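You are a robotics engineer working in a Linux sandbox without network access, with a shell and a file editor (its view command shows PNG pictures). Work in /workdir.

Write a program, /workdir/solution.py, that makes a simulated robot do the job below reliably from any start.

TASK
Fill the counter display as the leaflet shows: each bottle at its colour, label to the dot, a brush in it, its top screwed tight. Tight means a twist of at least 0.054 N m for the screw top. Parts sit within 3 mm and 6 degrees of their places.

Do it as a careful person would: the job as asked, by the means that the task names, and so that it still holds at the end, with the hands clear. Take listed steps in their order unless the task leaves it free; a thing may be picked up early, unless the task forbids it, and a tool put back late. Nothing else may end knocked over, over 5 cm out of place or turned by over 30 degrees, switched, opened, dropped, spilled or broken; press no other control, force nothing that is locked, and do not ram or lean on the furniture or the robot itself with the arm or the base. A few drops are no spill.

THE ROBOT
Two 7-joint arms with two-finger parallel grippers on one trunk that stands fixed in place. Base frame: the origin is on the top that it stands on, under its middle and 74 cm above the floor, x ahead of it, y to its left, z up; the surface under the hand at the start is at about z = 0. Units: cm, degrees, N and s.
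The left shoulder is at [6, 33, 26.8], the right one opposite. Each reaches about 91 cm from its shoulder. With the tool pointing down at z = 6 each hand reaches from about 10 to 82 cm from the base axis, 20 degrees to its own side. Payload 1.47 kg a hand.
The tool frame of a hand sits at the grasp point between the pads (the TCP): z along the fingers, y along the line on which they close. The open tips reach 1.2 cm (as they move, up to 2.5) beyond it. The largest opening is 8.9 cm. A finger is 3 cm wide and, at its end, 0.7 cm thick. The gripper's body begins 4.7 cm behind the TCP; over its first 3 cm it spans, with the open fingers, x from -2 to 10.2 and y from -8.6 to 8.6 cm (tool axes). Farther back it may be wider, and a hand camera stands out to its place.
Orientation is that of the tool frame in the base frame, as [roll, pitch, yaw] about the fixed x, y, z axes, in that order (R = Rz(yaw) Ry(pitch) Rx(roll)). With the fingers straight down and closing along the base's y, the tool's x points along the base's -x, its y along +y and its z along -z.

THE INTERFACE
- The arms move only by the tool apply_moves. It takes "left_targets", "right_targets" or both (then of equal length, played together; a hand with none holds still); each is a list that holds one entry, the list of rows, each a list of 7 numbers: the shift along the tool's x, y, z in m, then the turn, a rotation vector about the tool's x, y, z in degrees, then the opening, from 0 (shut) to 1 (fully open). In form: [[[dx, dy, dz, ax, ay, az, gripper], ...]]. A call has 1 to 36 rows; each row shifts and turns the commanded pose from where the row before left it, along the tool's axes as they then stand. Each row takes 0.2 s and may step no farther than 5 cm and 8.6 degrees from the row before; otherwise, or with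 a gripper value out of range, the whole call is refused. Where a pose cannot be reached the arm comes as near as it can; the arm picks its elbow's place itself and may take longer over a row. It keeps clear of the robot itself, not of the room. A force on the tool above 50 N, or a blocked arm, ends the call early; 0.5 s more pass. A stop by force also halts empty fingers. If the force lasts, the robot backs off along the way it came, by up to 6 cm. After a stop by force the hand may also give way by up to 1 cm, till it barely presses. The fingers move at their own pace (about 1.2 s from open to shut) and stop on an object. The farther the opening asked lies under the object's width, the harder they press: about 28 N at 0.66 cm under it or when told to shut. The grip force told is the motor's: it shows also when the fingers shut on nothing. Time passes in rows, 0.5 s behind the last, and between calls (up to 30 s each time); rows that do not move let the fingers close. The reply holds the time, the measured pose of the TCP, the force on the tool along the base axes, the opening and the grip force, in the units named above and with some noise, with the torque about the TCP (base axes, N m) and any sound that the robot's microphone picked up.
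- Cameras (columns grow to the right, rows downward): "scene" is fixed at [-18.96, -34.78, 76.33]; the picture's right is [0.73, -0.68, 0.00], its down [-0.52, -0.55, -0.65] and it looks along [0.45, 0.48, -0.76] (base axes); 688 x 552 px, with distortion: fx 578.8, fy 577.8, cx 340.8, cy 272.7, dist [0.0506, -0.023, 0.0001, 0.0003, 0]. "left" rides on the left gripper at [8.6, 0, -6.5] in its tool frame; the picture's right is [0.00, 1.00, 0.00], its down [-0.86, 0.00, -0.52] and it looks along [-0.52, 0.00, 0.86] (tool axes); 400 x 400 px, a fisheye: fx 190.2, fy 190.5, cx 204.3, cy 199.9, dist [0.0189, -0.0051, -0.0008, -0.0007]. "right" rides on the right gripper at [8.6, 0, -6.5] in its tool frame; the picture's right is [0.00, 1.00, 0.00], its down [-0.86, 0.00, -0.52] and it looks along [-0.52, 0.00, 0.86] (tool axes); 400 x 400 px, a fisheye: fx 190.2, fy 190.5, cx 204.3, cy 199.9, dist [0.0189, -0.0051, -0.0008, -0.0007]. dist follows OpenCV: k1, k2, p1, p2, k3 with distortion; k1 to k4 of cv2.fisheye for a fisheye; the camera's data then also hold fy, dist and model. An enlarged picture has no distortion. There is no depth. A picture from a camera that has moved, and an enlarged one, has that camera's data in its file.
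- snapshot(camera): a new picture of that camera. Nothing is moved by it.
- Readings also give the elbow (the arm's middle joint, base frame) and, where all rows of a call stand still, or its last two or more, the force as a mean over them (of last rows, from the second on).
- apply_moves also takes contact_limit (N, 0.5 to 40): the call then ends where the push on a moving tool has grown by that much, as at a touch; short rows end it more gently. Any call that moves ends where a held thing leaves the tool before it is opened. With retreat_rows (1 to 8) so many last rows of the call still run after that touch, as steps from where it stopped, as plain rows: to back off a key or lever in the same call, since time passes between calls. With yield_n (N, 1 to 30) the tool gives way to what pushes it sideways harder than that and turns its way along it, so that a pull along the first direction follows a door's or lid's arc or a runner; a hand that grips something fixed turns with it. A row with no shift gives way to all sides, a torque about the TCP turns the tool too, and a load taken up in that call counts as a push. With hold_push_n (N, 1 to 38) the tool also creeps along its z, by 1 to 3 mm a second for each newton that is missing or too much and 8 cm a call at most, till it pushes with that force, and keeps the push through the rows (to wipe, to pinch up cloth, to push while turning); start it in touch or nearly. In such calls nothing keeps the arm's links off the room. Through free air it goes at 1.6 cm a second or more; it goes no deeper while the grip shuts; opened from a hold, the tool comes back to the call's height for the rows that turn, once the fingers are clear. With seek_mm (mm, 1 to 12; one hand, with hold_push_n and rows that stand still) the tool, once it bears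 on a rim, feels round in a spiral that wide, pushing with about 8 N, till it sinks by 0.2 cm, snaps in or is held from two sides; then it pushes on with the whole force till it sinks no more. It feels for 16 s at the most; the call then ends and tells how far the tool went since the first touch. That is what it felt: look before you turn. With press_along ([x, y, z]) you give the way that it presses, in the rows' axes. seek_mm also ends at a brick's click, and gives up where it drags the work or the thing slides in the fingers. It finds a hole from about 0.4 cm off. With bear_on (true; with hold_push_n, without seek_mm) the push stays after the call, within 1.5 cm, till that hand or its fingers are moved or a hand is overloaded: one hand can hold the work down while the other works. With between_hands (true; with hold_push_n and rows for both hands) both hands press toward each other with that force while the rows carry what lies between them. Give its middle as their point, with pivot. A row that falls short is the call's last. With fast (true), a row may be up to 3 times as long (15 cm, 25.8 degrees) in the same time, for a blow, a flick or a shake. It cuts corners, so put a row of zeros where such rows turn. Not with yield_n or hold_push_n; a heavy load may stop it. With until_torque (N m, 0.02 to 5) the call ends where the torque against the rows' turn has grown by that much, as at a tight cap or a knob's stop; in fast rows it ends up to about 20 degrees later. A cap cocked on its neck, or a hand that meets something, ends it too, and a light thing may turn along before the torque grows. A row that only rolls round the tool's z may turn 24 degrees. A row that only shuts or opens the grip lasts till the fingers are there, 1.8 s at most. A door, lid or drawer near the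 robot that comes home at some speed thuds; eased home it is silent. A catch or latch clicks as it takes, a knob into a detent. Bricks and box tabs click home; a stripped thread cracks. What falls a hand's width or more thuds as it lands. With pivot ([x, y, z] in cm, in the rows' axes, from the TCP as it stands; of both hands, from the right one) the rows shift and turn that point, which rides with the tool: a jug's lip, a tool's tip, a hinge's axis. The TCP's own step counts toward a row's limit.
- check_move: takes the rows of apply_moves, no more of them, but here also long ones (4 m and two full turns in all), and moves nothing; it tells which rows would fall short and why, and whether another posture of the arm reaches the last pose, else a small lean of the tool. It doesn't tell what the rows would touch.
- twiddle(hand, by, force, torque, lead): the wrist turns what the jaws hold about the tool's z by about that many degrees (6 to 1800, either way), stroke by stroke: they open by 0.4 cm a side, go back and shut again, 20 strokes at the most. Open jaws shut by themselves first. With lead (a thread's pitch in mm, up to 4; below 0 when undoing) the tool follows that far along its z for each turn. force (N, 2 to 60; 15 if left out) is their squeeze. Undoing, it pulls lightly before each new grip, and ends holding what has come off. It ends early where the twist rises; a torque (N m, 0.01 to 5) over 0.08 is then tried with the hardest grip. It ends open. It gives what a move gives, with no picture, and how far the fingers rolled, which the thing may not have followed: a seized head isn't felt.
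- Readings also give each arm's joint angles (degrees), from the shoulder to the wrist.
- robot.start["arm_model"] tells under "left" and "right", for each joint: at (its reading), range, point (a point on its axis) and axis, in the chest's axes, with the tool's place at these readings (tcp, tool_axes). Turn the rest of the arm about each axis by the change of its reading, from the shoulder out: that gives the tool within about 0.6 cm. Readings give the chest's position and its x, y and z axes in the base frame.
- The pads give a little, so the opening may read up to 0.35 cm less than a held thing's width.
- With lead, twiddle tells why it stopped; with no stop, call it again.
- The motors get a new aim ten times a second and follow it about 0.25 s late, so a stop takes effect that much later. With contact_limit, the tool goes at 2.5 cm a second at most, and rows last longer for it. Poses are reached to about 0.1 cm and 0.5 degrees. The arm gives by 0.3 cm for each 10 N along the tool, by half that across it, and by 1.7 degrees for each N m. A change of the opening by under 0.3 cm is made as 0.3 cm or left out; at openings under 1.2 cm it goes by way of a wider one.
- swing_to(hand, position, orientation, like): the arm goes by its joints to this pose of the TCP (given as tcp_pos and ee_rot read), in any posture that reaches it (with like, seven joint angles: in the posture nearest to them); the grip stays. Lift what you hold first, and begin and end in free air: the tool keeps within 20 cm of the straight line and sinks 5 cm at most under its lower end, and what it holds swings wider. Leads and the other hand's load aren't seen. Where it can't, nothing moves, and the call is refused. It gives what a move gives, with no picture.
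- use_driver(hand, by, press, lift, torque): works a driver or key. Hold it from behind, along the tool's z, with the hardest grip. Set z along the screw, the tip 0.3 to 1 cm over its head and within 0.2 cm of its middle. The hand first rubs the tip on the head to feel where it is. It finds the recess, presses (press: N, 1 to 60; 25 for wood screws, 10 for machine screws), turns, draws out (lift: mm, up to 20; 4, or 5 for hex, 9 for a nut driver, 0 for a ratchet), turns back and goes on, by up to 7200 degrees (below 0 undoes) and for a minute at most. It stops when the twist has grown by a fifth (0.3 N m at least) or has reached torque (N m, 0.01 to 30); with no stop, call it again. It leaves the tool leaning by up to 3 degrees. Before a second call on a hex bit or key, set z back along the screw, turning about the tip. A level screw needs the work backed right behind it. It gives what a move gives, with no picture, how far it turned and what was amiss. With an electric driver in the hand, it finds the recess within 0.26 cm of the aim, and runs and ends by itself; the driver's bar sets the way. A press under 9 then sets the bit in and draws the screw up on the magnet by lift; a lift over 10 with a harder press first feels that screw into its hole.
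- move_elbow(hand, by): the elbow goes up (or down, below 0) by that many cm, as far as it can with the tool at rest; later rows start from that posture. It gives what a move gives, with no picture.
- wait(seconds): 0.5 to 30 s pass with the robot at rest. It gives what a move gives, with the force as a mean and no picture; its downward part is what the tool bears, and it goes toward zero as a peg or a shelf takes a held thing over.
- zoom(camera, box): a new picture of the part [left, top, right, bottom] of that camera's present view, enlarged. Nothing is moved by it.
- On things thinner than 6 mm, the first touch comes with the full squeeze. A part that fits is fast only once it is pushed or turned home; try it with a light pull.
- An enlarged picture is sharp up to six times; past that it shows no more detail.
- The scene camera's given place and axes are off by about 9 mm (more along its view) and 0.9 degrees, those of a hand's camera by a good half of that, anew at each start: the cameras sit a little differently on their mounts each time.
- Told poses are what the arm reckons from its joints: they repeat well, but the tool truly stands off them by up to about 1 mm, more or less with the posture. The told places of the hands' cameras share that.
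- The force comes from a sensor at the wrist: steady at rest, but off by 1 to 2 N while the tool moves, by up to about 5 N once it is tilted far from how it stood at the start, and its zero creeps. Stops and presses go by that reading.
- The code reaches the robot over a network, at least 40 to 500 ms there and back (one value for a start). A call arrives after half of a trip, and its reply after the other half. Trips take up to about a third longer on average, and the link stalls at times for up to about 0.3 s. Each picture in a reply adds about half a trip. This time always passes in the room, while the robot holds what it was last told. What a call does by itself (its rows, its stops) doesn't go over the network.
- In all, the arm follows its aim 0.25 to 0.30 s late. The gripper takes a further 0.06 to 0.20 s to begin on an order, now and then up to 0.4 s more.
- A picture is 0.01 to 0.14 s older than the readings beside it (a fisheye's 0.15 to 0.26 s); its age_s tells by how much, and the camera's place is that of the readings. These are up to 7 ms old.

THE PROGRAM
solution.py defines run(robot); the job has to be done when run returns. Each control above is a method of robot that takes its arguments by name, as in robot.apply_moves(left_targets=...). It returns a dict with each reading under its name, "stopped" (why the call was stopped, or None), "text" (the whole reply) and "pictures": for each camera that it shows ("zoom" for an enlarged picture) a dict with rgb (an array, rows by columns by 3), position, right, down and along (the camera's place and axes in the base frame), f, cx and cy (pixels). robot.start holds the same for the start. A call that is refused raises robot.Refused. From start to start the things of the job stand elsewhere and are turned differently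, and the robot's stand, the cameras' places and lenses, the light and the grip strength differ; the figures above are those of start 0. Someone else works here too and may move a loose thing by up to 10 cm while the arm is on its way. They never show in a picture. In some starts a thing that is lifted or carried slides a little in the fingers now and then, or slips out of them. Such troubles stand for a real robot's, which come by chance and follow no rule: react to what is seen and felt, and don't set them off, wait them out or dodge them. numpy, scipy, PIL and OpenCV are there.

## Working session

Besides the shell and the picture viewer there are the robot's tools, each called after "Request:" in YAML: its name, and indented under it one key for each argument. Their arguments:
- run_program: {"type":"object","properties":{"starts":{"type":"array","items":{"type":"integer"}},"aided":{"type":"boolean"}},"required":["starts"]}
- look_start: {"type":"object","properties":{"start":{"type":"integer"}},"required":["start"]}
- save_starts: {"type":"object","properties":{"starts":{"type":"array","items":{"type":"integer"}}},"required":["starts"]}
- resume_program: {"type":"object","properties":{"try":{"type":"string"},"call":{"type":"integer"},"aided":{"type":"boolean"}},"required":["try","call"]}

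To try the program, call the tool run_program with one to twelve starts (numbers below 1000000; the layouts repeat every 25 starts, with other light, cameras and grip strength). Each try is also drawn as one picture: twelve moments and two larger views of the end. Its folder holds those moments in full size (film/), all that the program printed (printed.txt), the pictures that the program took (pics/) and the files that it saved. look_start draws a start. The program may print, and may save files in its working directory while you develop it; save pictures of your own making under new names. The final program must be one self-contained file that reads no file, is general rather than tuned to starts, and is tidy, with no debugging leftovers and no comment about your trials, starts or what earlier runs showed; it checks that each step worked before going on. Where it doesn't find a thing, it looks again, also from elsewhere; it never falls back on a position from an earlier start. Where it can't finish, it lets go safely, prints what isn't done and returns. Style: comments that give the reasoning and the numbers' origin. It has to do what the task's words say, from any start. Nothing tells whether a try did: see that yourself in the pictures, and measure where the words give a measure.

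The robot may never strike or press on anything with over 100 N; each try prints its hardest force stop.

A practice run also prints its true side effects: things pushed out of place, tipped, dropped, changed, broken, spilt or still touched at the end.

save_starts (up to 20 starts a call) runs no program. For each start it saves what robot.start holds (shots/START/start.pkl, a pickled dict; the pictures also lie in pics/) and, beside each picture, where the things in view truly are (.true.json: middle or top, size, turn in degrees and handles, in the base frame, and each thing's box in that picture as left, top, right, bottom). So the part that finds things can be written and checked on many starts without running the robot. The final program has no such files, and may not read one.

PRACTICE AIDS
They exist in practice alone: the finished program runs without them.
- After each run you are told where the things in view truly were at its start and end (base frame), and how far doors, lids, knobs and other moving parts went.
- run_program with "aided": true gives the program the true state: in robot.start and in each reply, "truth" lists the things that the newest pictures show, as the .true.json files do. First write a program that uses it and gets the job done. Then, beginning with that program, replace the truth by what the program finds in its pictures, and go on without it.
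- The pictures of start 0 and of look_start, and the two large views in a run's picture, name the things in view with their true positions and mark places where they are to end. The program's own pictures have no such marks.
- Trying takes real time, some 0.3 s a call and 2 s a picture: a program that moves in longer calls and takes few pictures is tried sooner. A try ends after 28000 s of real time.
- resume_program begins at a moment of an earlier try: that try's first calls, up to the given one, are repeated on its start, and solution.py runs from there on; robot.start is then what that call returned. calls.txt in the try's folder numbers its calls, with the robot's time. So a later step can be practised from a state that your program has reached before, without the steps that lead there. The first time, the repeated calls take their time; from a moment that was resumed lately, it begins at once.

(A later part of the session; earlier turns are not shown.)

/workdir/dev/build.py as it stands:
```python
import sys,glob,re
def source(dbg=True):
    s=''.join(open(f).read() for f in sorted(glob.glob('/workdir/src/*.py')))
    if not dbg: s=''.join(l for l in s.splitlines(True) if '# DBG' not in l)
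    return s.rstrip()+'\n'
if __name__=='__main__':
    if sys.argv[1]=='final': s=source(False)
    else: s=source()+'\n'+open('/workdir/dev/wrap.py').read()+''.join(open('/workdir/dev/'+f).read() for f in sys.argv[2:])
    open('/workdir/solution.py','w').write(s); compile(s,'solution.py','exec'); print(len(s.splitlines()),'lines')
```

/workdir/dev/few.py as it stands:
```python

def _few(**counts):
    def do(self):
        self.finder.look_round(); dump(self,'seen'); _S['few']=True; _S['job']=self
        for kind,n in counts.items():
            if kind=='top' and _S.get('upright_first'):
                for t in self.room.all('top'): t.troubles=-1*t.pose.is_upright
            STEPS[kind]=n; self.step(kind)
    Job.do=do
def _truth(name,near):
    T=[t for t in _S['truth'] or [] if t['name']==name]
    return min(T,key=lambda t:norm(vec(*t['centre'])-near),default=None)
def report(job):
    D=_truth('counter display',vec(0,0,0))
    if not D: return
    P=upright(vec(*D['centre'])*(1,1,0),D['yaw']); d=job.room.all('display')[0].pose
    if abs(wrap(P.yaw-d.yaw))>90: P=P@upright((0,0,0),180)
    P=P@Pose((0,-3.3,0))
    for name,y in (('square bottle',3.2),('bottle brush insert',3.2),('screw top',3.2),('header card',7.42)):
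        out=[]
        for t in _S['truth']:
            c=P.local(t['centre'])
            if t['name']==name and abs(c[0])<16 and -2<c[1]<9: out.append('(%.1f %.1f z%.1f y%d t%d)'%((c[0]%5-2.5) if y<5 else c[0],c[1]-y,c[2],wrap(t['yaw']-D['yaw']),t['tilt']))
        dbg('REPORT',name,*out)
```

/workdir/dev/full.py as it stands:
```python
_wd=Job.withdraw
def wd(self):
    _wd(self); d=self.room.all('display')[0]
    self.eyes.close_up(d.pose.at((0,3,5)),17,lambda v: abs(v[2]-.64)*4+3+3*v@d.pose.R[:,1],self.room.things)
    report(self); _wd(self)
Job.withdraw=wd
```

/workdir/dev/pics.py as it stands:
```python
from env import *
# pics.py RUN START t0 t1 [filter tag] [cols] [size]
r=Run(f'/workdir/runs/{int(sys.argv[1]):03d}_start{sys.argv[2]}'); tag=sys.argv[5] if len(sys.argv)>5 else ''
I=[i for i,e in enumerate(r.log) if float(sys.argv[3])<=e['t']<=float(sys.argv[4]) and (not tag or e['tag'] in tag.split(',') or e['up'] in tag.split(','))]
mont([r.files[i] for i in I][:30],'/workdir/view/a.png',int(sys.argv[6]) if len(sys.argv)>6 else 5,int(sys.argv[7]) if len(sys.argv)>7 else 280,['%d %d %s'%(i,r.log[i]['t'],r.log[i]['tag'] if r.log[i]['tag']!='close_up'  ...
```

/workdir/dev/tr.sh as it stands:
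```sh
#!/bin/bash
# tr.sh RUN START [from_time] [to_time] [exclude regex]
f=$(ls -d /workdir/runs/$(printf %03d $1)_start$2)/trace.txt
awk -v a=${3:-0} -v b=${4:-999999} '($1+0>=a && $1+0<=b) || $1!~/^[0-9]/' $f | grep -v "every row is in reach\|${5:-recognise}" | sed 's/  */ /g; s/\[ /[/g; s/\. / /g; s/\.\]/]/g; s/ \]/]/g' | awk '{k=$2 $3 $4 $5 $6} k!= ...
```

Request:
run_program:
  starts: [439,440,441,442,444,445,446,447,448,449,450,452]

```text
start 439: the program ran to its end; ended at 1779 s after 1047 calls; force stops 0; side effects: none; picture: runs/065_start439/film.png
truly, at the start (base frame, cm): counter display middle [22.1, 13.4, 1.1], turned 9.0 degrees; square bottle middle [5.6, 62.4, 2.5], turned 84.0 degrees; bottle brush insert middle [22.6, 1.3, 3.4], turned -98.0 degrees; square bottle middle [12.3, -8.2, 2.5], turned -147.0 degrees; bottle brush insert middle [22.1, -2.1, 3.4], turned -98.0 degrees; square bottle middle [25.2, 55.0, 2.5], turned -147.0 degrees; bottle brush insert middle [21.6, -5.6, 3.4], turned -98.0 degrees; square bottle middle [9.4, 50.6, 2.5], turned 23.0 degrees; bottle brush insert middle [26.5, 0.8, 3.4], turned -98.0 degrees; square bottle middle [33.6, 60.5, 2.5], turned 178.0 degrees; bottle brush insert middle [26.0, -2.7, 3.4], turned -98.0 degrees; square bottle middle [25.1, -15.5, 2.5], turned -5.0 degrees; bottle brush insert middle [25.5, -6.2, 3.4], turned -98.0 degrees; header card middle [34.9, -9.4, 6.1], turned -104.0 degrees; screw top middle [31.9, 28.6, 1.0], turned 99.0 degrees; screw top middle [21.3, 41.3, 1.0], turned 96.0 degrees
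truly, at the end (base frame, cm): counter display middle [22.1, 13.4, 1.1], turned 9.0 degrees; square bottle middle [9.7, 11.4, 3.7], turned 10.0 degrees; square bottle middle [14.7, 12.2, 3.7], turned 10.0 degrees; square bottle middle [19.6, 13.0, 3.7], turned 9.0 degrees; square bottle middle [24.5, 13.8, 3.7], turned 10.0 degrees; square bottle middle [29.5, 14.6, 3.7], turned 10.0 degrees; square bottle middle [34.4, 15.4, 3.7], turned 10.0 degrees; header card middle [21.5, 17.5, 6.3], turned 9.0 degrees; screw top middle [9.7, 11.4, 6.7], turned 152.0 degrees; screw top middle [19.6, 13.0, 6.7], turned -92.0 degrees; screw top middle [14.7, 12.2, 6.7], turned -65.0 degrees; screw top middle [29.5, 14.6, 6.7], turned -71.0 degrees; screw top middle [24.5, 13.8, 6.7], turned -24.0 degrees; screw top middle [34.4, 15.4, 6.7], turned 85.0 degrees
The display is filled.

start 440: the program ran to its end; ended at 1624 s after 1008 calls; force stops 0; side effects: none; picture: runs/065_start440/film.png
truly, at the start (base frame, cm): counter display middle [21.5, -21.1, 1.1], turned -90.0 degrees; square bottle middle [9.4, 18.5, 2.5], turned -177.0 degrees; square bottle middle [15.8, -48.8, 2.5], turned 5.0 degrees; square bottle middle [45.3, 8.0, 2.5], turned -140.0 degrees; square bottle middle [21.7, 16.8, 2.5], turned -85.0 degrees; square bottle middle [36.1, 11.0, 2.5], turned -144.0 degrees; square bottle middle [20.6, -57.5, 2.5], turned -69.0 degrees; header card middle [36.1, -46.4, 6.1], turned -84.0 degrees; screw top middle [6.5, -6.1, 1.0], turned 16.0 degrees; screw top middle [17.3, 0.0, 1.7], turned -120.0 degrees; screw top middle [24.1, 3.3, 1.7], turned -88.0 degrees; screw top middle [15.3, 5.3, 1.0], turned -140.0 degrees; screw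 top middle [37.4, -14.0, 1.0], turned -50.0 degrees; screw top middle [32.4, 5.9, 1.0], turned -16.0 degrees; bottling leaflet middle [52.6, -23.6, 13.3], turned -95.0 degrees; brush block middle [25.0, -47.1, 2.5], turned -84.0 degrees
truly, at the end (base frame, cm): counter display middle [21.6, -21.1, 1.1], turned -90.0 degrees; square bottle middle [21.6, -8.6, 3.7], turned -89.0 degrees; bottle brush insert middle [21.6, -8.6, 4.5], turned 7.0 degrees; square bottle middle [21.6, -13.6, 3.7], turned -89.0 degrees; bottle brush insert middle [21.5, -18.6, 4.5], turned -84.0 degrees; square bottle middle [21.6, -18.6, 3.7], turned -89.0 degrees; bottle brush insert middle [21.5, -28.6, 4.5], turned -52.0 degrees; square bottle middle [21.5, -23.6, 3.7], turned -89.0 degrees; bottle brush insert middle [21.6, -13.6, 4.5], turned -83.0 degrees; square bottle middle [21.5, -28.6, 3.7], turned -89.0 degrees; bottle brush insert middle [21.5, -23.6, 4.5], turned -19.0 degrees; square bottle middle [21.6, -33.6, 3.7], turned -89.0 degrees; bottle brush insert middle [21.6, -33.6, 4.5], turned -27.0 degrees; header card middle [25.7, -21.1, 6.3], turned -90.0 degrees; screw top middle [21.5, -23.6, 6.7], turned -66.0 degrees; screw top middle [21.6, -13.6, 6.7], turned -143.0 degrees
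The display is filled.

start 441: the program ran to its end; ended at 1955 s after 1181 calls; force stops 0; side effects: none; picture: runs/065_start441/film.png
truly, at the start (base frame, cm): counter display middle [17.3, -18.7, 1.1], turned 7.0 degrees; square bottle middle [17.1, 29.4, 2.5], turned 2.0 degrees; bottle brush insert middle [20.4, -37.6, 3.4], turned -78.0 degrees; square bottle middle [26.9, -55.0, 2.5], turned -89.0 degrees; bottle brush insert middle [21.2, -41.0, 3.4], turned -78.0 degrees; square bottle middle [30.9, 11.1, 2.5], turned 35.0 degrees; bottle brush insert middle [21.9, -44.4, 3.4], turned -78.0 degrees; square bottle middle [17.8, 17.8, 2.5], turned 104.0 degrees; bottle brush insert middle [24.3, -36.7, 3.4], turned -78.0 degrees; square bottle middle [28.8, 26.0, 2.5], turned -124.0 degrees; bottle brush insert middle [25.1, -40.2, 3.4], turned -78.0 degrees; square bottle middle [20.0, -58.2, 2.5], turned -123.0 degrees; bottle brush insert middle [25.8, -43.6, 3.4], turned -78.0 degrees; header card middle [36.5, -38.6, 6.1], turned -58.0 degrees; screw top middle [17.0, -0.9, 1.0], turned 16.0 degrees; screw top middle [9.1, 1.5, 1.0], turned -179.0 degrees
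truly, at the end (base frame, cm): counter display middle [17.4, -18.7, 1.1], turned 7.0 degrees; square bottle middle [5.0, -20.3, 3.7], turned 8.0 degrees; bottle brush insert middle [5.0, -20.3, 4.5], turned 40.0 degrees; square bottle middle [10.0, -19.7, 3.7], turned 8.0 degrees; bottle brush insert middle [14.8, -19.0, 4.5], turned 13.0 degrees; square bottle middle [14.9, -19.0, 3.7], turned 8.0 degrees; bottle brush insert middle [29.7, -17.1, 4.5], turned -23.0 degrees; square bottle middle [19.8, -18.4, 3.7], turned 8.0 degrees; bottle brush insert middle [9.9, -19.7, 4.5], turned -35.0 degrees; square bottle middle [24.8, -17.7, 3.7], turned 8.0 degrees; bottle brush insert middle [19.8, -18.4, 4.5], turned -18.0 degrees; square bottle middle [29.8, -17.1, 3.7], turned 8.0 degrees; bottle brush insert middle [24.8, -17.7, 4.5], turned -50.0 degrees; header card middle [16.9, -14.6, 6.3], turned 7.0 degrees; screw top middle [10.0, -19.7, 6.7], turned 148.0 degrees; screw top middle [14.9, -19.0, 6.7], turned -27.0 degrees
The display is filled.

start 442: the program ran to its end; ended at 1893 s after 1036 calls; force stops 0; side effects: none; picture: runs/065_start442/film.png
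truly, at the start (base frame, cm): counter display middle [25.8, 10.9, 1.1], turned -1.0 degrees; square bottle middle [25.1, 42.1, 2.5], turned 56.0 degrees; bottle brush insert middle [16.3, -15.1, 3.4], turned -70.0 degrees; square bottle middle [4.7, -18.5, 2.5], turned -2.0 degrees; bottle brush insert middle [17.5, -18.4, 3.4], turned -70.0 degrees; square bottle middle [31.3, 28.0, 2.5], turned -105.0 degrees; bottle brush insert middle [18.7, -21.6, 3.4], turned -70.0 degrees; square bottle middle [18.6, 36.1, 2.5], turned -21.0 degrees; bottle brush insert middle [20.0, -13.7, 3.4], turned -70.0 degrees; square bottle middle [45.4, 37.9, 2.5], turned 16.0 degrees; bottle brush insert middle [21.2, -17.0, 3.4], turned -70.0 degrees; square bottle middle [42.3, -26.9, 2.5], turned 19.0 degrees; bottle brush insert middle [22.4, -20.3, 3.4], turned -70.0 degrees; header card middle [37.5, -11.1, 6.1], turned -101.0 degrees; screw top middle [4.9, 21.5, 1.0], turned 95.0 degrees; screw top middle [15.7, 20.5, 1.0], turned 77.0 degrees
truly, at the end (base frame, cm): counter display middle [25.9, 10.9, 1.1], turned -1.0 degrees; square bottle middle [13.4, 11.1, 3.7], turned 0.0 degrees; bottle brush insert middle [18.3, 11.0, 4.5], turned -33.0 degrees; square bottle middle [18.4, 11.0, 3.7], turned 0.0 degrees; bottle brush insert middle [28.4, 10.9, 4.5], turned -29.0 degrees; square bottle middle [23.4, 10.9, 3.7], turned 0.0 degrees; bottle brush insert middle [38.4, 10.7, 4.5], turned -31.0 degrees; square bottle middle [28.4, 10.9, 3.7], turned 0.0 degrees; bottle brush insert middle [13.4, 11.1, 4.5], turned -5.0 degrees; square bottle middle [33.4, 10.8, 3.7], turned 0.0 degrees; bottle brush insert middle [23.4, 11.0, 4.5], turned 0.0 degrees; square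 bottle middle [38.4, 10.7, 3.7], turned 0.0 degrees; bottle brush insert middle [33.4, 10.8, 4.5], turned -36.0 degrees; header card middle [26.0, 15.1, 6.3], turned -1.0 degrees; screw top middle [38.4, 10.7, 6.7], turned 86.0 degrees; screw top middle [18.4, 11.0, 6.7], turned -66.0 degrees
The display is filled.

start 444: the program ran to its end; ended at 1640 s after 952 calls; force stops 0; side effects: none; picture: runs/065_start444/film.png
truly, at the start (base frame, cm): counter display middle [26.3, 4.5, 1.1], turned 34.0 degrees; square bottle middle [27.6, 38.9, 2.5], turned -103.0 degrees; bottle brush insert middle [13.7, -15.3, 3.4], turned -66.0 degrees; square bottle middle [2.3, -23.8, 2.5], turned 177.0 degrees; bottle brush insert middle [15.1, -18.5, 3.4], turned -66.0 degrees; square bottle middle [42.3, 29.4, 2.5], turned 46.0 degrees; bottle brush insert middle [16.6, -21.7, 3.4], turned -66.0 degrees; square bottle middle [20.8, 31.0, 2.5], turned 128.0 degrees; bottle brush insert middle [17.3, -13.7, 3.4], turned -66.0 degrees; square bottle middle [22.2, 48.0, 2.5], turned 167.0 degrees; bottle brush insert middle [18.8, -16.9, 3.4], turned -66.0 degrees; square bottle middle [21.3, -32.1, 2.5], turned 73.0 degrees; bottle brush insert middle [20.2, -20.1, 3.4], turned -66.0 degrees; header card middle [33.4, -21.6, 6.1], turned -63.0 degrees; screw top middle [14.6, 21.3, 1.0], turned 77.0 degrees; screw top middle [3.5, 15.6, 1.0], turned 33.0 degrees
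truly, at the end (base frame, cm): counter display middle [26.3, 4.5, 1.1], turned 34.0 degrees; square bottle middle [15.9, -2.6, 3.7], turned 35.0 degrees; bottle brush insert middle [20.1, 0.2, 4.5], turned -58.0 degrees; square bottle middle [20.1, 0.3, 3.7], turned 35.0 degrees; bottle brush insert middle [32.5, 8.7, 4.5], turned -86.0 degrees; square bottle middle [24.2, 3.1, 3.7], turned 35.0 degrees; bottle brush insert middle [36.6, 11.5, 4.5], turned -57.0 degrees; square bottle middle [28.3, 5.9, 3.7], turned 35.0 degrees; bottle brush insert middle [15.9, -2.5, 4.5], turned -59.0 degrees; square bottle middle [32.5, 8.7, 3.7], turned 35.0 degrees; bottle brush insert middle [24.2, 3.0, 4.5], turned -57.0 degrees; square bottle middle [36.6, 11.5, 3.7], turned 35.0 degrees; bottle brush insert middle [28.3, 5.8, 4.5], turned -62.0 degrees; header card middle [23.9, 7.9, 6.3], turned 34.0 degrees; screw top middle [28.3, 5.9, 6.7], turned -52.0 degrees; screw top middle [20.1, 0.3, 6.7], turned -144.0 degrees
The display is filled.

start 445: the program ran to its end; ended at 2195 s after 1059 calls; force stops 0; side effects: none; picture: runs/065_start445/film.png
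truly, at the start (base frame, cm): counter display middle [26.4, 4.0, 1.1], turned -179.0 degrees; square bottle middle [12.7, 49.6, 2.5], turned -68.0 degrees; bottle brush insert middle [18.9, -6.0, 3.4], turned -85.0 degrees; square bottle middle [0.5, -19.1, 2.5], turned -59.0 degrees; bottle brush insert middle [19.2, -9.5, 3.4], turned -85.0 degrees; square bottle middle [16.9, 32.3, 2.5], turned -97.0 degrees; bottle brush insert middle [19.5, -13.0, 3.4], turned -85.0 degrees; square bottle middle [12.3, 41.7, 2.5], turned -100.0 degrees; bottle brush insert middle [22.9, -5.7, 3.4], turned -85.0 degrees; square bottle middle [28.2, 49.0, 2.5], turned 95.0 degrees; bottle brush insert middle [23.2, -9.1, 3.4], turned -85.0 degrees; square bottle middle [10.6, -24.9, 2.5], turned -103.0 degrees; bottle brush insert middle [23.5, -12.6, 3.4], turned -85.0 degrees; header card middle [39.0, -12.2, 6.1], turned -85.0 degrees; screw top middle [8.9, 15.0, 1.0], turned -37.0 degrees; screw top middle [-0.4, 24.6, 1.0], turned 89.0 degrees
truly, at the end (base frame, cm): counter display middle [26.4, 4.0, 1.1], turned -179.0 degrees; square bottle middle [38.9, 4.2, 3.7], turned -178.0 degrees; square bottle middle [33.9, 4.1, 3.7], turned -178.0 degrees; square bottle middle [28.9, 4.0, 3.7], turned -178.0 degrees; square bottle middle [23.9, 3.9, 3.7], turned -178.0 degrees; square bottle middle [18.9, 3.8, 3.7], turned -178.0 degrees; square bottle middle [13.9, 3.7, 3.7], turned -178.0 degrees; header card middle [26.6, -0.2, 6.3], turned -179.0 degrees; screw top middle [38.9, 4.2, 6.7], turned 139.0 degrees; screw top middle [23.9, 3.9, 6.7], turned -80.0 degrees; screw top middle [28.9, 4.0, 6.7], turned -78.0 degrees; screw top middle [18.9, 3.8, 6.7], turned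 -82.0 degrees; screw top middle [33.9, 4.1, 6.7], turned -112.0 degrees; screw top middle [13.9, 3.7, 6.7], turned 32.0 degrees
The display is filled.

start 446: the program ran to its end; ended at 1973 s after 1170 calls; force stops 0; side effects: none; picture: runs/065_start446/film.png
truly, at the start (base frame, cm): counter display middle [23.5, 20.0, 1.1], turned -90.0 degrees; square bottle middle [13.8, 57.0, 2.5], turned -101.0 degrees; bottle brush insert middle [10.0, 0.8, 3.4], turned -99.0 degrees; square bottle middle [17.5, -16.8, 2.5], turned -148.0 degrees; bottle brush insert middle [9.4, -2.7, 3.4], turned -99.0 degrees; square bottle middle [19.2, 56.3, 2.5], turned -82.0 degrees; bottle brush insert middle [8.9, -6.2, 3.4], turned -99.0 degrees; square bottle middle [18.0, 50.1, 2.5], turned 24.0 degrees; bottle brush insert middle [13.9, 0.2, 3.4], turned -99.0 degrees; square bottle middle [34.0, 61.6, 2.5], turned -10.0 degrees; bottle brush insert middle [13.4, -3.3, 3.4], turned -99.0 degrees; square bottle middle [32.1, -13.1, 2.5], turned -68.0 degrees; bottle brush insert middle [12.9, -6.8, 3.4], turned -99.0 degrees; header card middle [41.4, 4.6, 6.1], turned -105.0 degrees; screw top middle [3.3, 41.2, 1.0], turned -87.0 degrees; screw top middle [38.0, 31.0, 1.0], turned -133.0 degrees
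truly, at the end (base frame, cm): counter display middle [23.5, 20.0, 1.1], turned -90.0 degrees; square bottle middle [23.5, 32.5, 3.7], turned -89.0 degrees; square bottle middle [23.4, 27.5, 3.7], turned -89.0 degrees; square bottle middle [23.5, 22.5, 3.7], turned -89.0 degrees; square bottle middle [23.5, 17.5, 3.7], turned -89.0 degrees; square bottle middle [23.5, 12.5, 3.7], turned -90.0 degrees; square bottle middle [23.5, 7.5, 3.7], turned -89.0 degrees; header card middle [27.7, 20.0, 6.3], turned -90.0 degrees; screw top middle [23.5, 32.5, 6.7], turned 107.0 degrees; screw top middle [23.5, 12.5, 6.7], turned -88.0 degrees; screw top middle [23.5, 22.5, 6.7], turned -131.0 degrees; screw top middle [23.4, 27.5, 6.7], turned -98.0 degrees; screw top middle [23.5, 17.5, 6.7], turned -102.0 degrees; screw top middle [23.5, 7.5, 6.7], turned -60.0 degrees
The display is filled.

start 447: the program ran to its end; ended at 1860 s after 1121 calls; force stops 0; side effects: none; picture: runs/065_start447/film.png
truly, at the start (base frame, cm): counter display middle [20.7, 15.8, 1.1], turned 167.0 degrees; square bottle middle [7.7, 61.3, 2.5], turned 8.0 degrees; bottle brush insert middle [20.6, 2.7, 3.4], turned -104.0 degrees; bottle brush insert middle [19.8, -0.7, 3.4], turned -104.0 degrees; square bottle middle [35.9, 49.5, 2.5], turned -141.0 degrees; bottle brush insert middle [18.9, -4.1, 3.4], turned -104.0 degrees; square bottle middle [21.3, 57.8, 2.5], turned -115.0 degrees; bottle brush insert middle [24.5, 1.7, 3.4], turned -104.0 degrees; square bottle middle [46.5, 54.8, 2.5], turned 102.0 degrees; bottle brush insert middle [23.7, -1.7, 3.4], turned -104.0 degrees; square bottle middle [20.7, -23.7, 2.5], turned 171.0 degrees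; bottle brush insert middle [22.8, -5.1, 3.4], turned -104.0 degrees; header card middle [37.2, -5.0, 6.1], turned -100.0 degrees; screw top middle [16.9, 40.4, 1.0], turned 99.0 degrees; screw top middle [7.8, 46.7, 1.0], turned -52.0 degrees; screw top middle [29.4, 28.3, 1.0], turned -92.0 degrees
truly, at the end (base frame, cm): counter display middle [20.7, 15.8, 1.1], turned 167.0 degrees; square bottle middle [32.9, 13.0, 3.7], turned 167.0 degrees; bottle brush insert middle [32.9, 13.0, 4.5], turned -103.0 degrees; square bottle middle [28.0, 14.1, 3.7], turned 168.0 degrees; bottle brush insert middle [18.3, 16.4, 4.5], turned -103.0 degrees; square bottle middle [23.1, 15.2, 3.7], turned 168.0 degrees; bottle brush insert middle [13.4, 17.5, 4.5], turned -103.0 degrees; square bottle middle [18.3, 16.4, 3.7], turned 167.0 degrees; bottle brush insert middle [28.0, 14.1, 4.5], turned -105.0 degrees; square bottle middle [13.4, 17.5, 3.7], turned 168.0 degrees; bottle brush insert middle [23.2, 15.2, 4.5], turned -73.0 degrees; square bottle middle [8.5, 18.7, 3.7], turned 168.0 degrees; bottle brush insert middle [8.5, 18.7, 4.5], turned -103.0 degrees; header card middle [19.8, 11.7, 6.3], turned 167.0 degrees; screw top middle [18.3, 16.4, 6.7], turned -112.0 degrees; screw top middle [8.5, 18.7, 6.7], turned -156.0 degrees
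The display is filled.

start 448: the program ran to its end; ended at 2061 s after 987 calls; force stops 0; side effects: none; picture: runs/065_start448/film.png
truly, at the start (base frame, cm): counter display middle [23.1, -0.6, 1.1], turned 172.0 degrees; square bottle middle [18.4, 38.7, 2.5], turned 152.0 degrees; bottle brush insert middle [20.0, -19.2, 3.4], turned -119.0 degrees; square bottle middle [30.1, -37.7, 2.5], turned -170.0 degrees; bottle brush insert middle [18.2, -22.2, 3.4], turned -119.0 degrees; square bottle middle [33.8, 20.5, 2.5], turned -21.0 degrees; bottle brush insert middle [16.5, -25.3, 3.4], turned -119.0 degrees; square bottle middle [9.1, 19.9, 2.5], turned -71.0 degrees; bottle brush insert middle [23.4, -21.1, 3.4], turned -119.0 degrees; square bottle middle [35.1, 36.0, 2.5], turned -84.0 degrees; bottle brush insert middle [21.7, -24.2, 3.4], turned -119.0 degrees; square bottle middle [42.0, -37.8, 2.5], turned 132.0 degrees; bottle brush insert middle [20.0, -27.2, 3.4], turned -119.0 degrees; header card middle [37.7, -19.0, 6.1], turned -68.0 degrees; screw top middle [16.5, 11.7, 1.0], turned -175.0 degrees; screw top middle [25.0, 30.4, 1.7], turned -86.0 degrees
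truly, at the end (base frame, cm): counter display middle [23.1, -0.5, 1.1], turned 172.0 degrees; square bottle middle [35.5, -2.2, 3.7], turned 173.0 degrees; square bottle middle [30.5, -1.6, 3.7], turned 173.0 degrees; bottle brush insert middle [25.5, -0.9, 4.5], turned -36.0 degrees; square bottle middle [25.5, -0.9, 3.7], turned 173.0 degrees; square bottle middle [20.6, -0.2, 3.7], turned 173.0 degrees; square bottle middle [15.6, 0.5, 3.7], turned 173.0 degrees; square bottle middle [10.7, 1.2, 3.7], turned 173.0 degrees; header card middle [22.5, -4.8, 6.3], turned 172.0 degrees; screw top middle [35.5, -2.2, 6.7], turned 87.0 degrees; screw top middle [10.7, 1.2, 6.7], turned -148.0 degrees; screw top middle [20.6, -0.2, 6.7], turned 86.0 degrees; screw top middle [15.6, 0.5, 6.7], turned 42.0 degrees; screw top middle [25.5, -0.9, 6.7], turned 86.0 degrees; screw top middle [30.5, -1.6, 6.7], turned -101.0 degrees
The display is filled.

start 449: the program ran to its end; ended at 1747 s after 1023 calls; force stops 0; side effects: none; picture: runs/065_start449/film.png
truly, at the start (base frame, cm): counter display middle [22.7, -20.7, 1.1], turned -85.0 degrees; square bottle middle [12.8, 20.7, 2.5], turned 151.0 degrees; bottle brush insert middle [22.8, -44.8, 3.4], turned -105.0 degrees; square bottle middle [21.8, -62.1, 2.5], turned -115.0 degrees; bottle brush insert middle [21.9, -48.2, 3.4], turned -105.0 degrees; square bottle middle [41.2, 6.5, 2.5], turned 156.0 degrees; bottle brush insert middle [20.9, -51.6, 3.4], turned -105.0 degrees; square bottle middle [2.7, 9.9, 2.5], turned -109.0 degrees; bottle brush insert middle [26.6, -45.9, 3.4], turned -105.0 degrees; square bottle middle [31.8, 23.8, 2.5], turned 96.0 degrees;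 bottle brush insert middle [25.7, -49.3, 3.4], turned -105.0 degrees; square bottle middle [28.4, -63.8, 2.5], turned -4.0 degrees; bottle brush insert middle [24.8, -52.6, 3.4], turned -105.0 degrees; header card middle [38.4, -42.0, 6.1], turned -90.0 degrees; screw top middle [3.9, -8.2, 1.0], turned -37.0 degrees; screw top middle [8.8, -0.9, 1.7], turned -70.0 degrees
truly, at the end (base frame, cm): counter display middle [22.7, -20.7, 1.1], turned -85.0 degrees; square bottle middle [21.7, -8.2, 3.7], turned -85.0 degrees; bottle brush insert middle [21.7, -8.2, 4.5], turned -22.0 degrees; square bottle middle [22.1, -13.2, 3.7], turned -85.0 degrees; bottle brush insert middle [22.4, -18.2, 4.5], turned -81.0 degrees; square bottle middle [22.5, -18.2, 3.7], turned -85.0 degrees; bottle brush insert middle [23.3, -28.1, 4.5], turned -48.0 degrees; square bottle middle [22.9, -23.2, 3.7], turned -85.0 degrees; bottle brush insert middle [22.1, -13.2, 4.5], turned -84.0 degrees; square bottle middle [23.3, -28.2, 3.7], turned -84.0 degrees; bottle brush insert middle [22.9, -23.1, 4.5], turned -52.0 degrees; square bottle middle [23.7, -33.1, 3.7], turned -85.0 degrees; bottle brush insert middle [23.7, -33.1, 4.5], turned -52.0 degrees; header card middle [26.9, -20.4, 6.3], turned -86.0 degrees; screw top middle [22.9, -23.2, 6.7], turned -91.0 degrees; screw top middle [23.3, -28.2, 6.7], turned -124.0 degrees
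The display is filled.

start 450: the program ran to its end; ended at 1717 s after 926 calls; force stops 0; side effects: none; picture: runs/065_start450/film.png
truly, at the start (base frame, cm): counter display middle [27.3, 20.8, 1.1], turned -135.0 degrees; square bottle middle [25.1, 67.1, 2.5], turned -108.0 degrees; bottle brush insert middle [19.5, -2.2, 3.4], turned -57.0 degrees; square bottle middle [0.5, -14.2, 2.5], turned -24.0 degrees; bottle brush insert middle [21.4, -5.2, 3.4], turned -57.0 degrees; square bottle middle [38.0, 52.0, 2.5], turned -110.0 degrees; bottle brush insert middle [23.3, -8.1, 3.4], turned -57.0 degrees; square bottle middle [11.9, 56.5, 2.5], turned -119.0 degrees; bottle brush insert middle [22.9, -0.1, 3.4], turned -57.0 degrees; square bottle middle [43.8, 57.1, 2.5], turned 94.0 degrees; bottle brush insert middle [24.7, -3.0, 3.4], turned -57.0 degrees; square bottle middle [17.6, -14.8, 2.5], turned -111.0 degrees; bottle brush insert middle [26.6, -6.0, 3.4], turned -57.0 degrees; header card middle [37.8, -7.3, 6.1], turned -87.0 degrees; screw top middle [13.1, 43.3, 1.7], turned -76.0 degrees; screw top middle [21.2, 50.8, 1.0], turned 136.0 degrees
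truly, at the end (base frame, cm): counter display middle [27.3, 20.8, 1.1], turned -135.0 degrees; square bottle middle [36.2, 29.6, 3.7], turned -135.0 degrees; square bottle middle [32.6, 26.1, 3.7], turned -135.0 degrees; square bottle middle [29.1, 22.6, 3.7], turned -134.0 degrees; square bottle middle [25.5, 19.0, 3.7], turned -135.0 degrees; square bottle middle [21.9, 15.5, 3.7], turned -45.0 degrees; square bottle middle [18.4, 12.0, 3.7], turned -135.0 degrees; header card middle [30.3, 17.8, 6.3], turned -135.0 degrees; screw top middle [25.5, 19.0, 6.7], turned -146.0 degrees; screw top middle [18.4, 12.0, 6.7], turned -102.0 degrees; screw top middle [36.2, 29.6, 6.7], turned 110.0 degrees; screw top middle [29.1, 22.6, 6.7], turned -77.0 degrees; screw top middle [32.6, 26.1, 6.7], turned -85.0 degrees; screw top middle [21.9, 15.5, 6.7], turned -58.0 degrees
The display is filled.

start 452: the program ran to its end; ended at 1722 s after 990 calls; force stops 0; side effects: none; picture: runs/065_start452/film.png
truly, at the start (base frame, cm): counter display middle [24.6, -21.1, 1.1], turned -89.0 degrees; square bottle middle [15.9, 20.7, 2.5], turned 162.0 degrees; bottle brush insert middle [14.3, -43.1, 3.4], turned -76.0 degrees; square bottle middle [7.1, -52.6, 2.5], turned -124.0 degrees; bottle brush insert middle [15.2, -46.5, 3.4], turned -76.0 degrees; square bottle middle [26.2, 15.1, 2.5], turned -7.0 degrees; bottle brush insert middle [16.0, -49.9, 3.4], turned -76.0 degrees; bottle brush insert middle [18.2, -42.1, 3.4], turned -76.0 degrees; square bottle middle [38.6, 12.0, 2.5], turned -97.0 degrees; bottle brush insert middle [19.1, -45.5, 3.4], turned -76.0 degrees; square bottle middle [27.5, -63.3, 2.5], turned -164.0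 degrees; bottle brush insert middle [19.9, -48.9, 3.4], turned -76.0 degrees; header card middle [37.0, -44.3, 6.1], turned -86.0 degrees; screw top middle [5.5, -10.0, 1.0], turned -164.0 degrees; screw top middle [19.5, 6.4, 1.0], turned 143.0 degrees; screw top middle [29.0, -0.7, 1.0], turned -50.0 degrees
truly, at the end (base frame, cm): counter display middle [24.6, -21.0, 1.1], turned -89.0 degrees; square bottle middle [24.4, -8.5, 3.7], turned -89.0 degrees; bottle brush insert middle [24.6, -13.6, 4.5], turned 57.0 degrees; square bottle middle [24.5, -13.5, 3.7], turned -89.0 degrees; bottle brush insert middle [24.6, -23.5, 4.5], turned 61.0 degrees; square bottle middle [24.5, -18.5, 3.7], turned -89.0 degrees; bottle brush insert middle [24.7, -33.6, 4.5], turned -28.0 degrees; square bottle middle [24.6, -23.5, 3.7], turned -89.0 degrees; bottle brush insert middle [24.5, -8.6, 4.5], turned 69.0 degrees; square bottle middle [24.6, -28.6, 3.7], turned -89.0 degrees; bottle brush insert middle [24.5, -18.6, 4.5], turned 65.0 degrees; square bottle middle [24.7, -33.5, 3.7], turned -89.0 degrees; bottle brush insert middle [24.6, -28.5, 4.5], turned 3.0 degrees; header card middle [28.8, -21.0, 6.3], turned -89.0 degrees; screw top middle [24.5, -18.5, 6.7], turned 95.0 degrees; screw top middle [24.6, -23.5, 6.7], turned -85.0 degrees
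The display is filled.
```

```bash
cd /workdir/dev; cat > few6.py <<'EOF'
_few(bottle=6)
EOF
python3 build.py dev few.py full.py few6.py
```

```text
3248 lines
```

Request:
run_program:
  starts: [450]
  aided: true

```text
start 450: the program ran to its end; ended at 538 s after 373 calls; force stops 0; side effects: none; picture: runs/066_start450/film.png
truly, at the start (base frame, cm): counter display middle [27.3, 20.8, 1.1], turned -135.0 degrees; square bottle middle [25.1, 67.1, 2.5], turned -108.0 degrees; bottle brush insert middle [19.5, -2.2, 3.4], turned -57.0 degrees; square bottle middle [0.5, -14.2, 2.5], turned -24.0 degrees; bottle brush insert middle [21.4, -5.2, 3.4], turned -57.0 degrees; square bottle middle [38.0, 52.0, 2.5], turned -110.0 degrees; bottle brush insert middle [23.3, -8.1, 3.4], turned -57.0 degrees; square bottle middle [11.9, 56.5, 2.5], turned -119.0 degrees; bottle brush insert middle [22.9, -0.1, 3.4], turned -57.0 degrees; square bottle middle [43.8, 57.1, 2.5], turned 94.0 degrees; bottle brush insert middle [24.7, -3.0, 3.4], turned -57.0 degrees; square bottle middle [17.6, -14.8, 2.5], turned -111.0 degrees; bottle brush insert middle [26.6, -6.0, 3.4], turned -57.0 degrees; header card middle [37.8, -7.3, 6.1], turned -87.0 degrees; screw top middle [13.1, 43.3, 1.7], turned -76.0 degrees; screw top middle [21.2, 50.8, 1.0], turned 136.0 degrees
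truly, at the end (base frame, cm): counter display middle [27.3, 20.8, 1.1], turned -135.0 degrees; square bottle middle [36.2, 29.6, 3.7], turned -135.0 degrees; bottle brush insert middle [19.5, -2.2, 3.4], turned -57.0 degrees; square bottle middle [32.6, 26.1, 3.7], turned -136.0 degrees; bottle brush insert middle [21.4, -5.2, 3.4], turned -57.0 degrees; square bottle middle [29.1, 22.6, 3.7], turned -136.0 degrees; bottle brush insert middle [23.3, -8.1, 3.4], turned -57.0 degrees; square bottle middle [25.5, 19.0, 3.7], turned -136.0 degrees; bottle brush insert middle [22.9, -0.1, 3.4], turned -57.0 degrees; square bottle middle [21.9, 15.5, 3.7], turned -45.0 degrees; bottle brush insert middle [24.7, -3.0, 3.4], turned -57.0 degrees; square bottle middle [18.3, 12.0, 3.7], turned -136.0 degrees; bottle brush insert middle [26.6, -6.0, 3.4], turned -57.0 degrees; header card middle [37.8, -7.3, 6.1], turned -87.0 degrees; screw top middle [13.1, 43.3, 1.7], turned -76.0 degrees; screw top middle [21.2, 50.8, 1.0], turned 136.0 degrees
The display is filled.
```

```bash
cd /workdir; grep -v "TEXT\|recognise\|dots" runs/066_start450/trace.txt | cut -c1-170
```

```text
53 mount left [ 8.81 -0.16 -6.71] [0.31 0.02 0.01] [24.96 23.14  0.  ] -135.47 39 0.02
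118 mount right [ 8.25  0.24 -6.23] [ 0.16 -0.31  0.3 ] [25.11 23.08  0.  ] -135.64 41 0.02
141 block rack 0.95 [22.98 -3.92  0.  ] -58.0
141 block rest 0.93 [38.16 -7.22  0.  ] -88.0
141 spots [1.   0.99 0.98 0.97 0.95 0.94 0.91 0.83 0.78 0.7  0.67 0.67 0.57 0.44 0.36 0.26 0.25 0.2 ]
148 found bottle [ 17.63 -14.72   1.85] 1.0 (array([-0.03, -0.08,  0.65]), -111.0, 0)
163 found bottle [37.92 51.93  1.85] 1.0 (array([0.08, 0.07, 0.65]), -110.0, 0)
167 found bottle [11.82 56.39  1.85] 1.0 (array([0.08, 0.11, 0.65]), -119.0, 0)
173 found top [26.36 49.48  0.95] 0.0 (array([-5.16,  1.32,  0.05]), 136.0, 90)
178 found top [41.65 39.51  0.95] 0.0 (array([-20.45,  11.29,   0.05]), 136.0, 90)
183 found top [29.62 39.53  0.95] 0.0 (array([-8.42, 11.27,  0.05]), 136.0, 90)
187 found top [21.11 50.81  0.95] 0.0 (array([ 0.09, -0.01,  0.05]), 136.0, 90)
192 found bottle [25.1  67.03  1.85] 1.0 (array([-0.  ,  0.07,  0.65]), -108.0, 0)
195 found bottle [43.67 56.97  1.85] 1.0 (array([0.13, 0.13, 0.65]), 94.0, 0)
202 found top [20.99 45.03  1.7 ] 1.0 (array([ 0.21,  5.77, -0.7 ]), 136.0, 90)
205 found top [13.05 43.35  1.7 ] 1.0 (array([ 0.05, -0.05,  0.  ]), -76.0, 0)
219 found bottle [  0.59 -14.17   1.85] 1.0 (array([-0.09, -0.03,  0.65]), -24.0, 0)
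225 marks bottle [ nan  nan  nan 0.06]
232 marks bottle [2.51 0.06  nan  nan]
232 plan home 2.3
232 TAKE bottle 1 [  0.59 -14.17   1.85] left lean 0.03 [ 97.  10.  -0. 125.   0.  45. -18.]
238 confirm bottle 0.9 [-0.05  0.08 -0.  ] 0.07 0.87
245 gripped bottle left 2.81 [-0.03  0.01 -0.02]
246 PUT home 2.3 [32.71 26.04  1.2 ] [ 15. -30.   0. 163.   0.  47. 149.]
264 feel bottle 0.89
266   pressed 0.54 [-2.4  0.   6.4]
270   sought -0.34 [ 1.5 -0.2  1.2]
277 DONE bottle 1 (array([0.01, 0.01, 0.65]), -136.0, 0)
280 marks bottle [2.23  nan  nan  nan]
280 plan home 2.3
280 TAKE bottle 2 [37.92 51.93  1.85] left lean 0.03 [-31.  -8.   0. 147.   0.  41.  39.]
287 confirm bottle 0.9 [ 0.05 -0.02 -0.  ] 0.38 0.88
294 gripped bottle left 2.81 [-0.   -0.05  0.07]
295 PUT home 2.3 [29.02 22.59  1.2 ] [ 24. -37.  -0. 167.  -0.  49.  69.]
308 feel bottle 0.89
310   pressed -0.34 [-2.6  0.8  6.7]
316 DONE bottle 2 (array([0.1 , 0.04, 0.65]), -136.0, 0)
323 marks bottle [nan nan nan 0.1]
328 marks bottle [nan nan 0.2 0.1]
331 marks bottle [ nan 0.07 0.2  0.1 ]
331 plan home 2.3
331 TAKE bottle 4 [43.67 56.97  1.85] left lean 15.0 [-21.  -5. -15. 148.  16.  25. 134.]
340 confirm bottle 0.57 [-0.13  0.14  0.  ] 3.81 0.72
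347 gripped bottle left 2.81 [-0.05 -0.03 -0.02]
349 PUT home 2.3 [21.86 15.55  1.2 ] [ 37. -39.  -3. 169.  15.  55.  69.]
366 feel bottle 0.9
369   pressed -0.33 [-0.9  0.3  6. ]
375 DONE bottle 3 (array([ 0.04, -0.04,  0.65]), -45.0, 0)
383 marks bottle [ nan  nan  nan 0.11]
386 marks bottle [ nan  nan 0.06 0.11]
392 marks bottle [ nan 0.06 0.11 0.12]
392 plan home 2.3
392 TAKE bottle 5 [ 17.63 -14.72   1.85] left lean 0.03 [ 76.  13.   0. 122.  -0.  46. 146.]
398 confirm bottle 0.86 [-0.04  0.01  0.  ] 0.31 0.87
404 gripped bottle left 2.81 [ 0.01 -0.01  0.01]
406 PUT home 2.3 [18.29 12.03  1.2 ] [ 60. -40.  -0. 169.  -0.  51. 104.]
418 feel bottle 0.03
423 DONE bottle 4 (array([-0.05, -0.08,  0.65]), -136.0, 0)
428 marks bottle [ nan 0.25  nan  nan]
432 marks bottle [2.2   nan  nan 0.25]
432 plan home 2.3
432 TAKE bottle 3 [11.82 56.39  1.85] left lean 0.03 [-76. -38.  -0. 171.  -0.  48. -15.]
438 confirm bottle 0.85 [0.04 0.04 0.  ] 0.41 0.87
445 gripped bottle left 2.81 [ 0.09  0.04 -0.02]
446 PUT home 2.3 [25.48 19.1   1.2 ] [ 35. -41.   0. 170.   0.  51.  80.]
462 feel bottle -0.01
466 DONE bottle 5 (array([ 0.07, -0.06,  0.65]), -136.0, 0)
472 marks bottle [ nan  nan  nan 0.11]
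476 marks bottle [ nan  nan 0.12 0.11]
485 marks bottle [2.25 0.12 0.11  nan]
485 plan home 2.3
485 TAKE bottle 0 [25.1  67.03  1.85] left lean 0.03 [-61.  -4.  -0. 143.  -0.  41. 101.]
490 confirm bottle 0.79 [-0.03  0.07 -0.  ] 0.08 0.87
497 gripped bottle left 2.81 [ 0.01 -0.    0.01]
498 PUT home 2.3 [36.12 29.58  1.2 ] [  6. -24.   0. 159.   0.  45. 141.]
512 feel bottle 0.85
514   pressed -0.31 [-3.5  0.5  8.7]
520 DONE bottle 6 (array([0.07, 0.01, 0.65]), -135.0, 0)
532 REPORT square bottle (-0.0 0.2 z3.7 y0 t0) (0.0 0.1 z3.7 y-1 t0) (-0.0 0.1 z3.7 y-1 t0) (0.0 0.1 z3.7 y-1 t0) (0.1 0.0 z3.7 y90 t0) (0.1 -0.0 z3.7 y-1 t0)
532 REPORT bottle brush insert
532 REPORT screw top
532 REPORT header card
538 END real 204.62 cpu 23.54
```

```bash
cd /workdir/dev; python3 pics.py 66 450 320 345; W=170 ./tr.sh 66 450 300 380 | head -60
```

```text
300 dots [1, 2] [-0.04 -0 0] 0.01
308 feel bottle 0.89
310 pressed -0.34 [-2.6 0.8 6.7]
316 DONE bottle 2 (array([0.1 , 0.04, 0.65]), -136.0, 0)
323 marks bottle [nan nan nan 0.1]
328 marks bottle [nan nan 0.2 0.1]
331 marks bottle [nan 0.07 0.2 0.1]
331 plan home 2.3
331 TAKE bottle 4 [43.67 56.97 1.85] left lean 15.0 [-21 -5 -15 148 16 25 134]
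340 confirm bottle 0.57 [-0.13 0.14 0] 3.81 0.72
347 gripped bottle left 2.81 [-0.05 -0.03 -0.02]
349 PUT home 2.3 [21.86 15.55 1.2] [37 -39 -3 169 15 55 69]
359 dots [3, 4, 5] [-0.01 0 0] 0.02
366 feel bottle 0.9
369 pressed -0.33 [-0.9 0.3 6]
375 DONE bottle 3 (array([0.04, -0.04, 0.65]), -45.0, 0)
```

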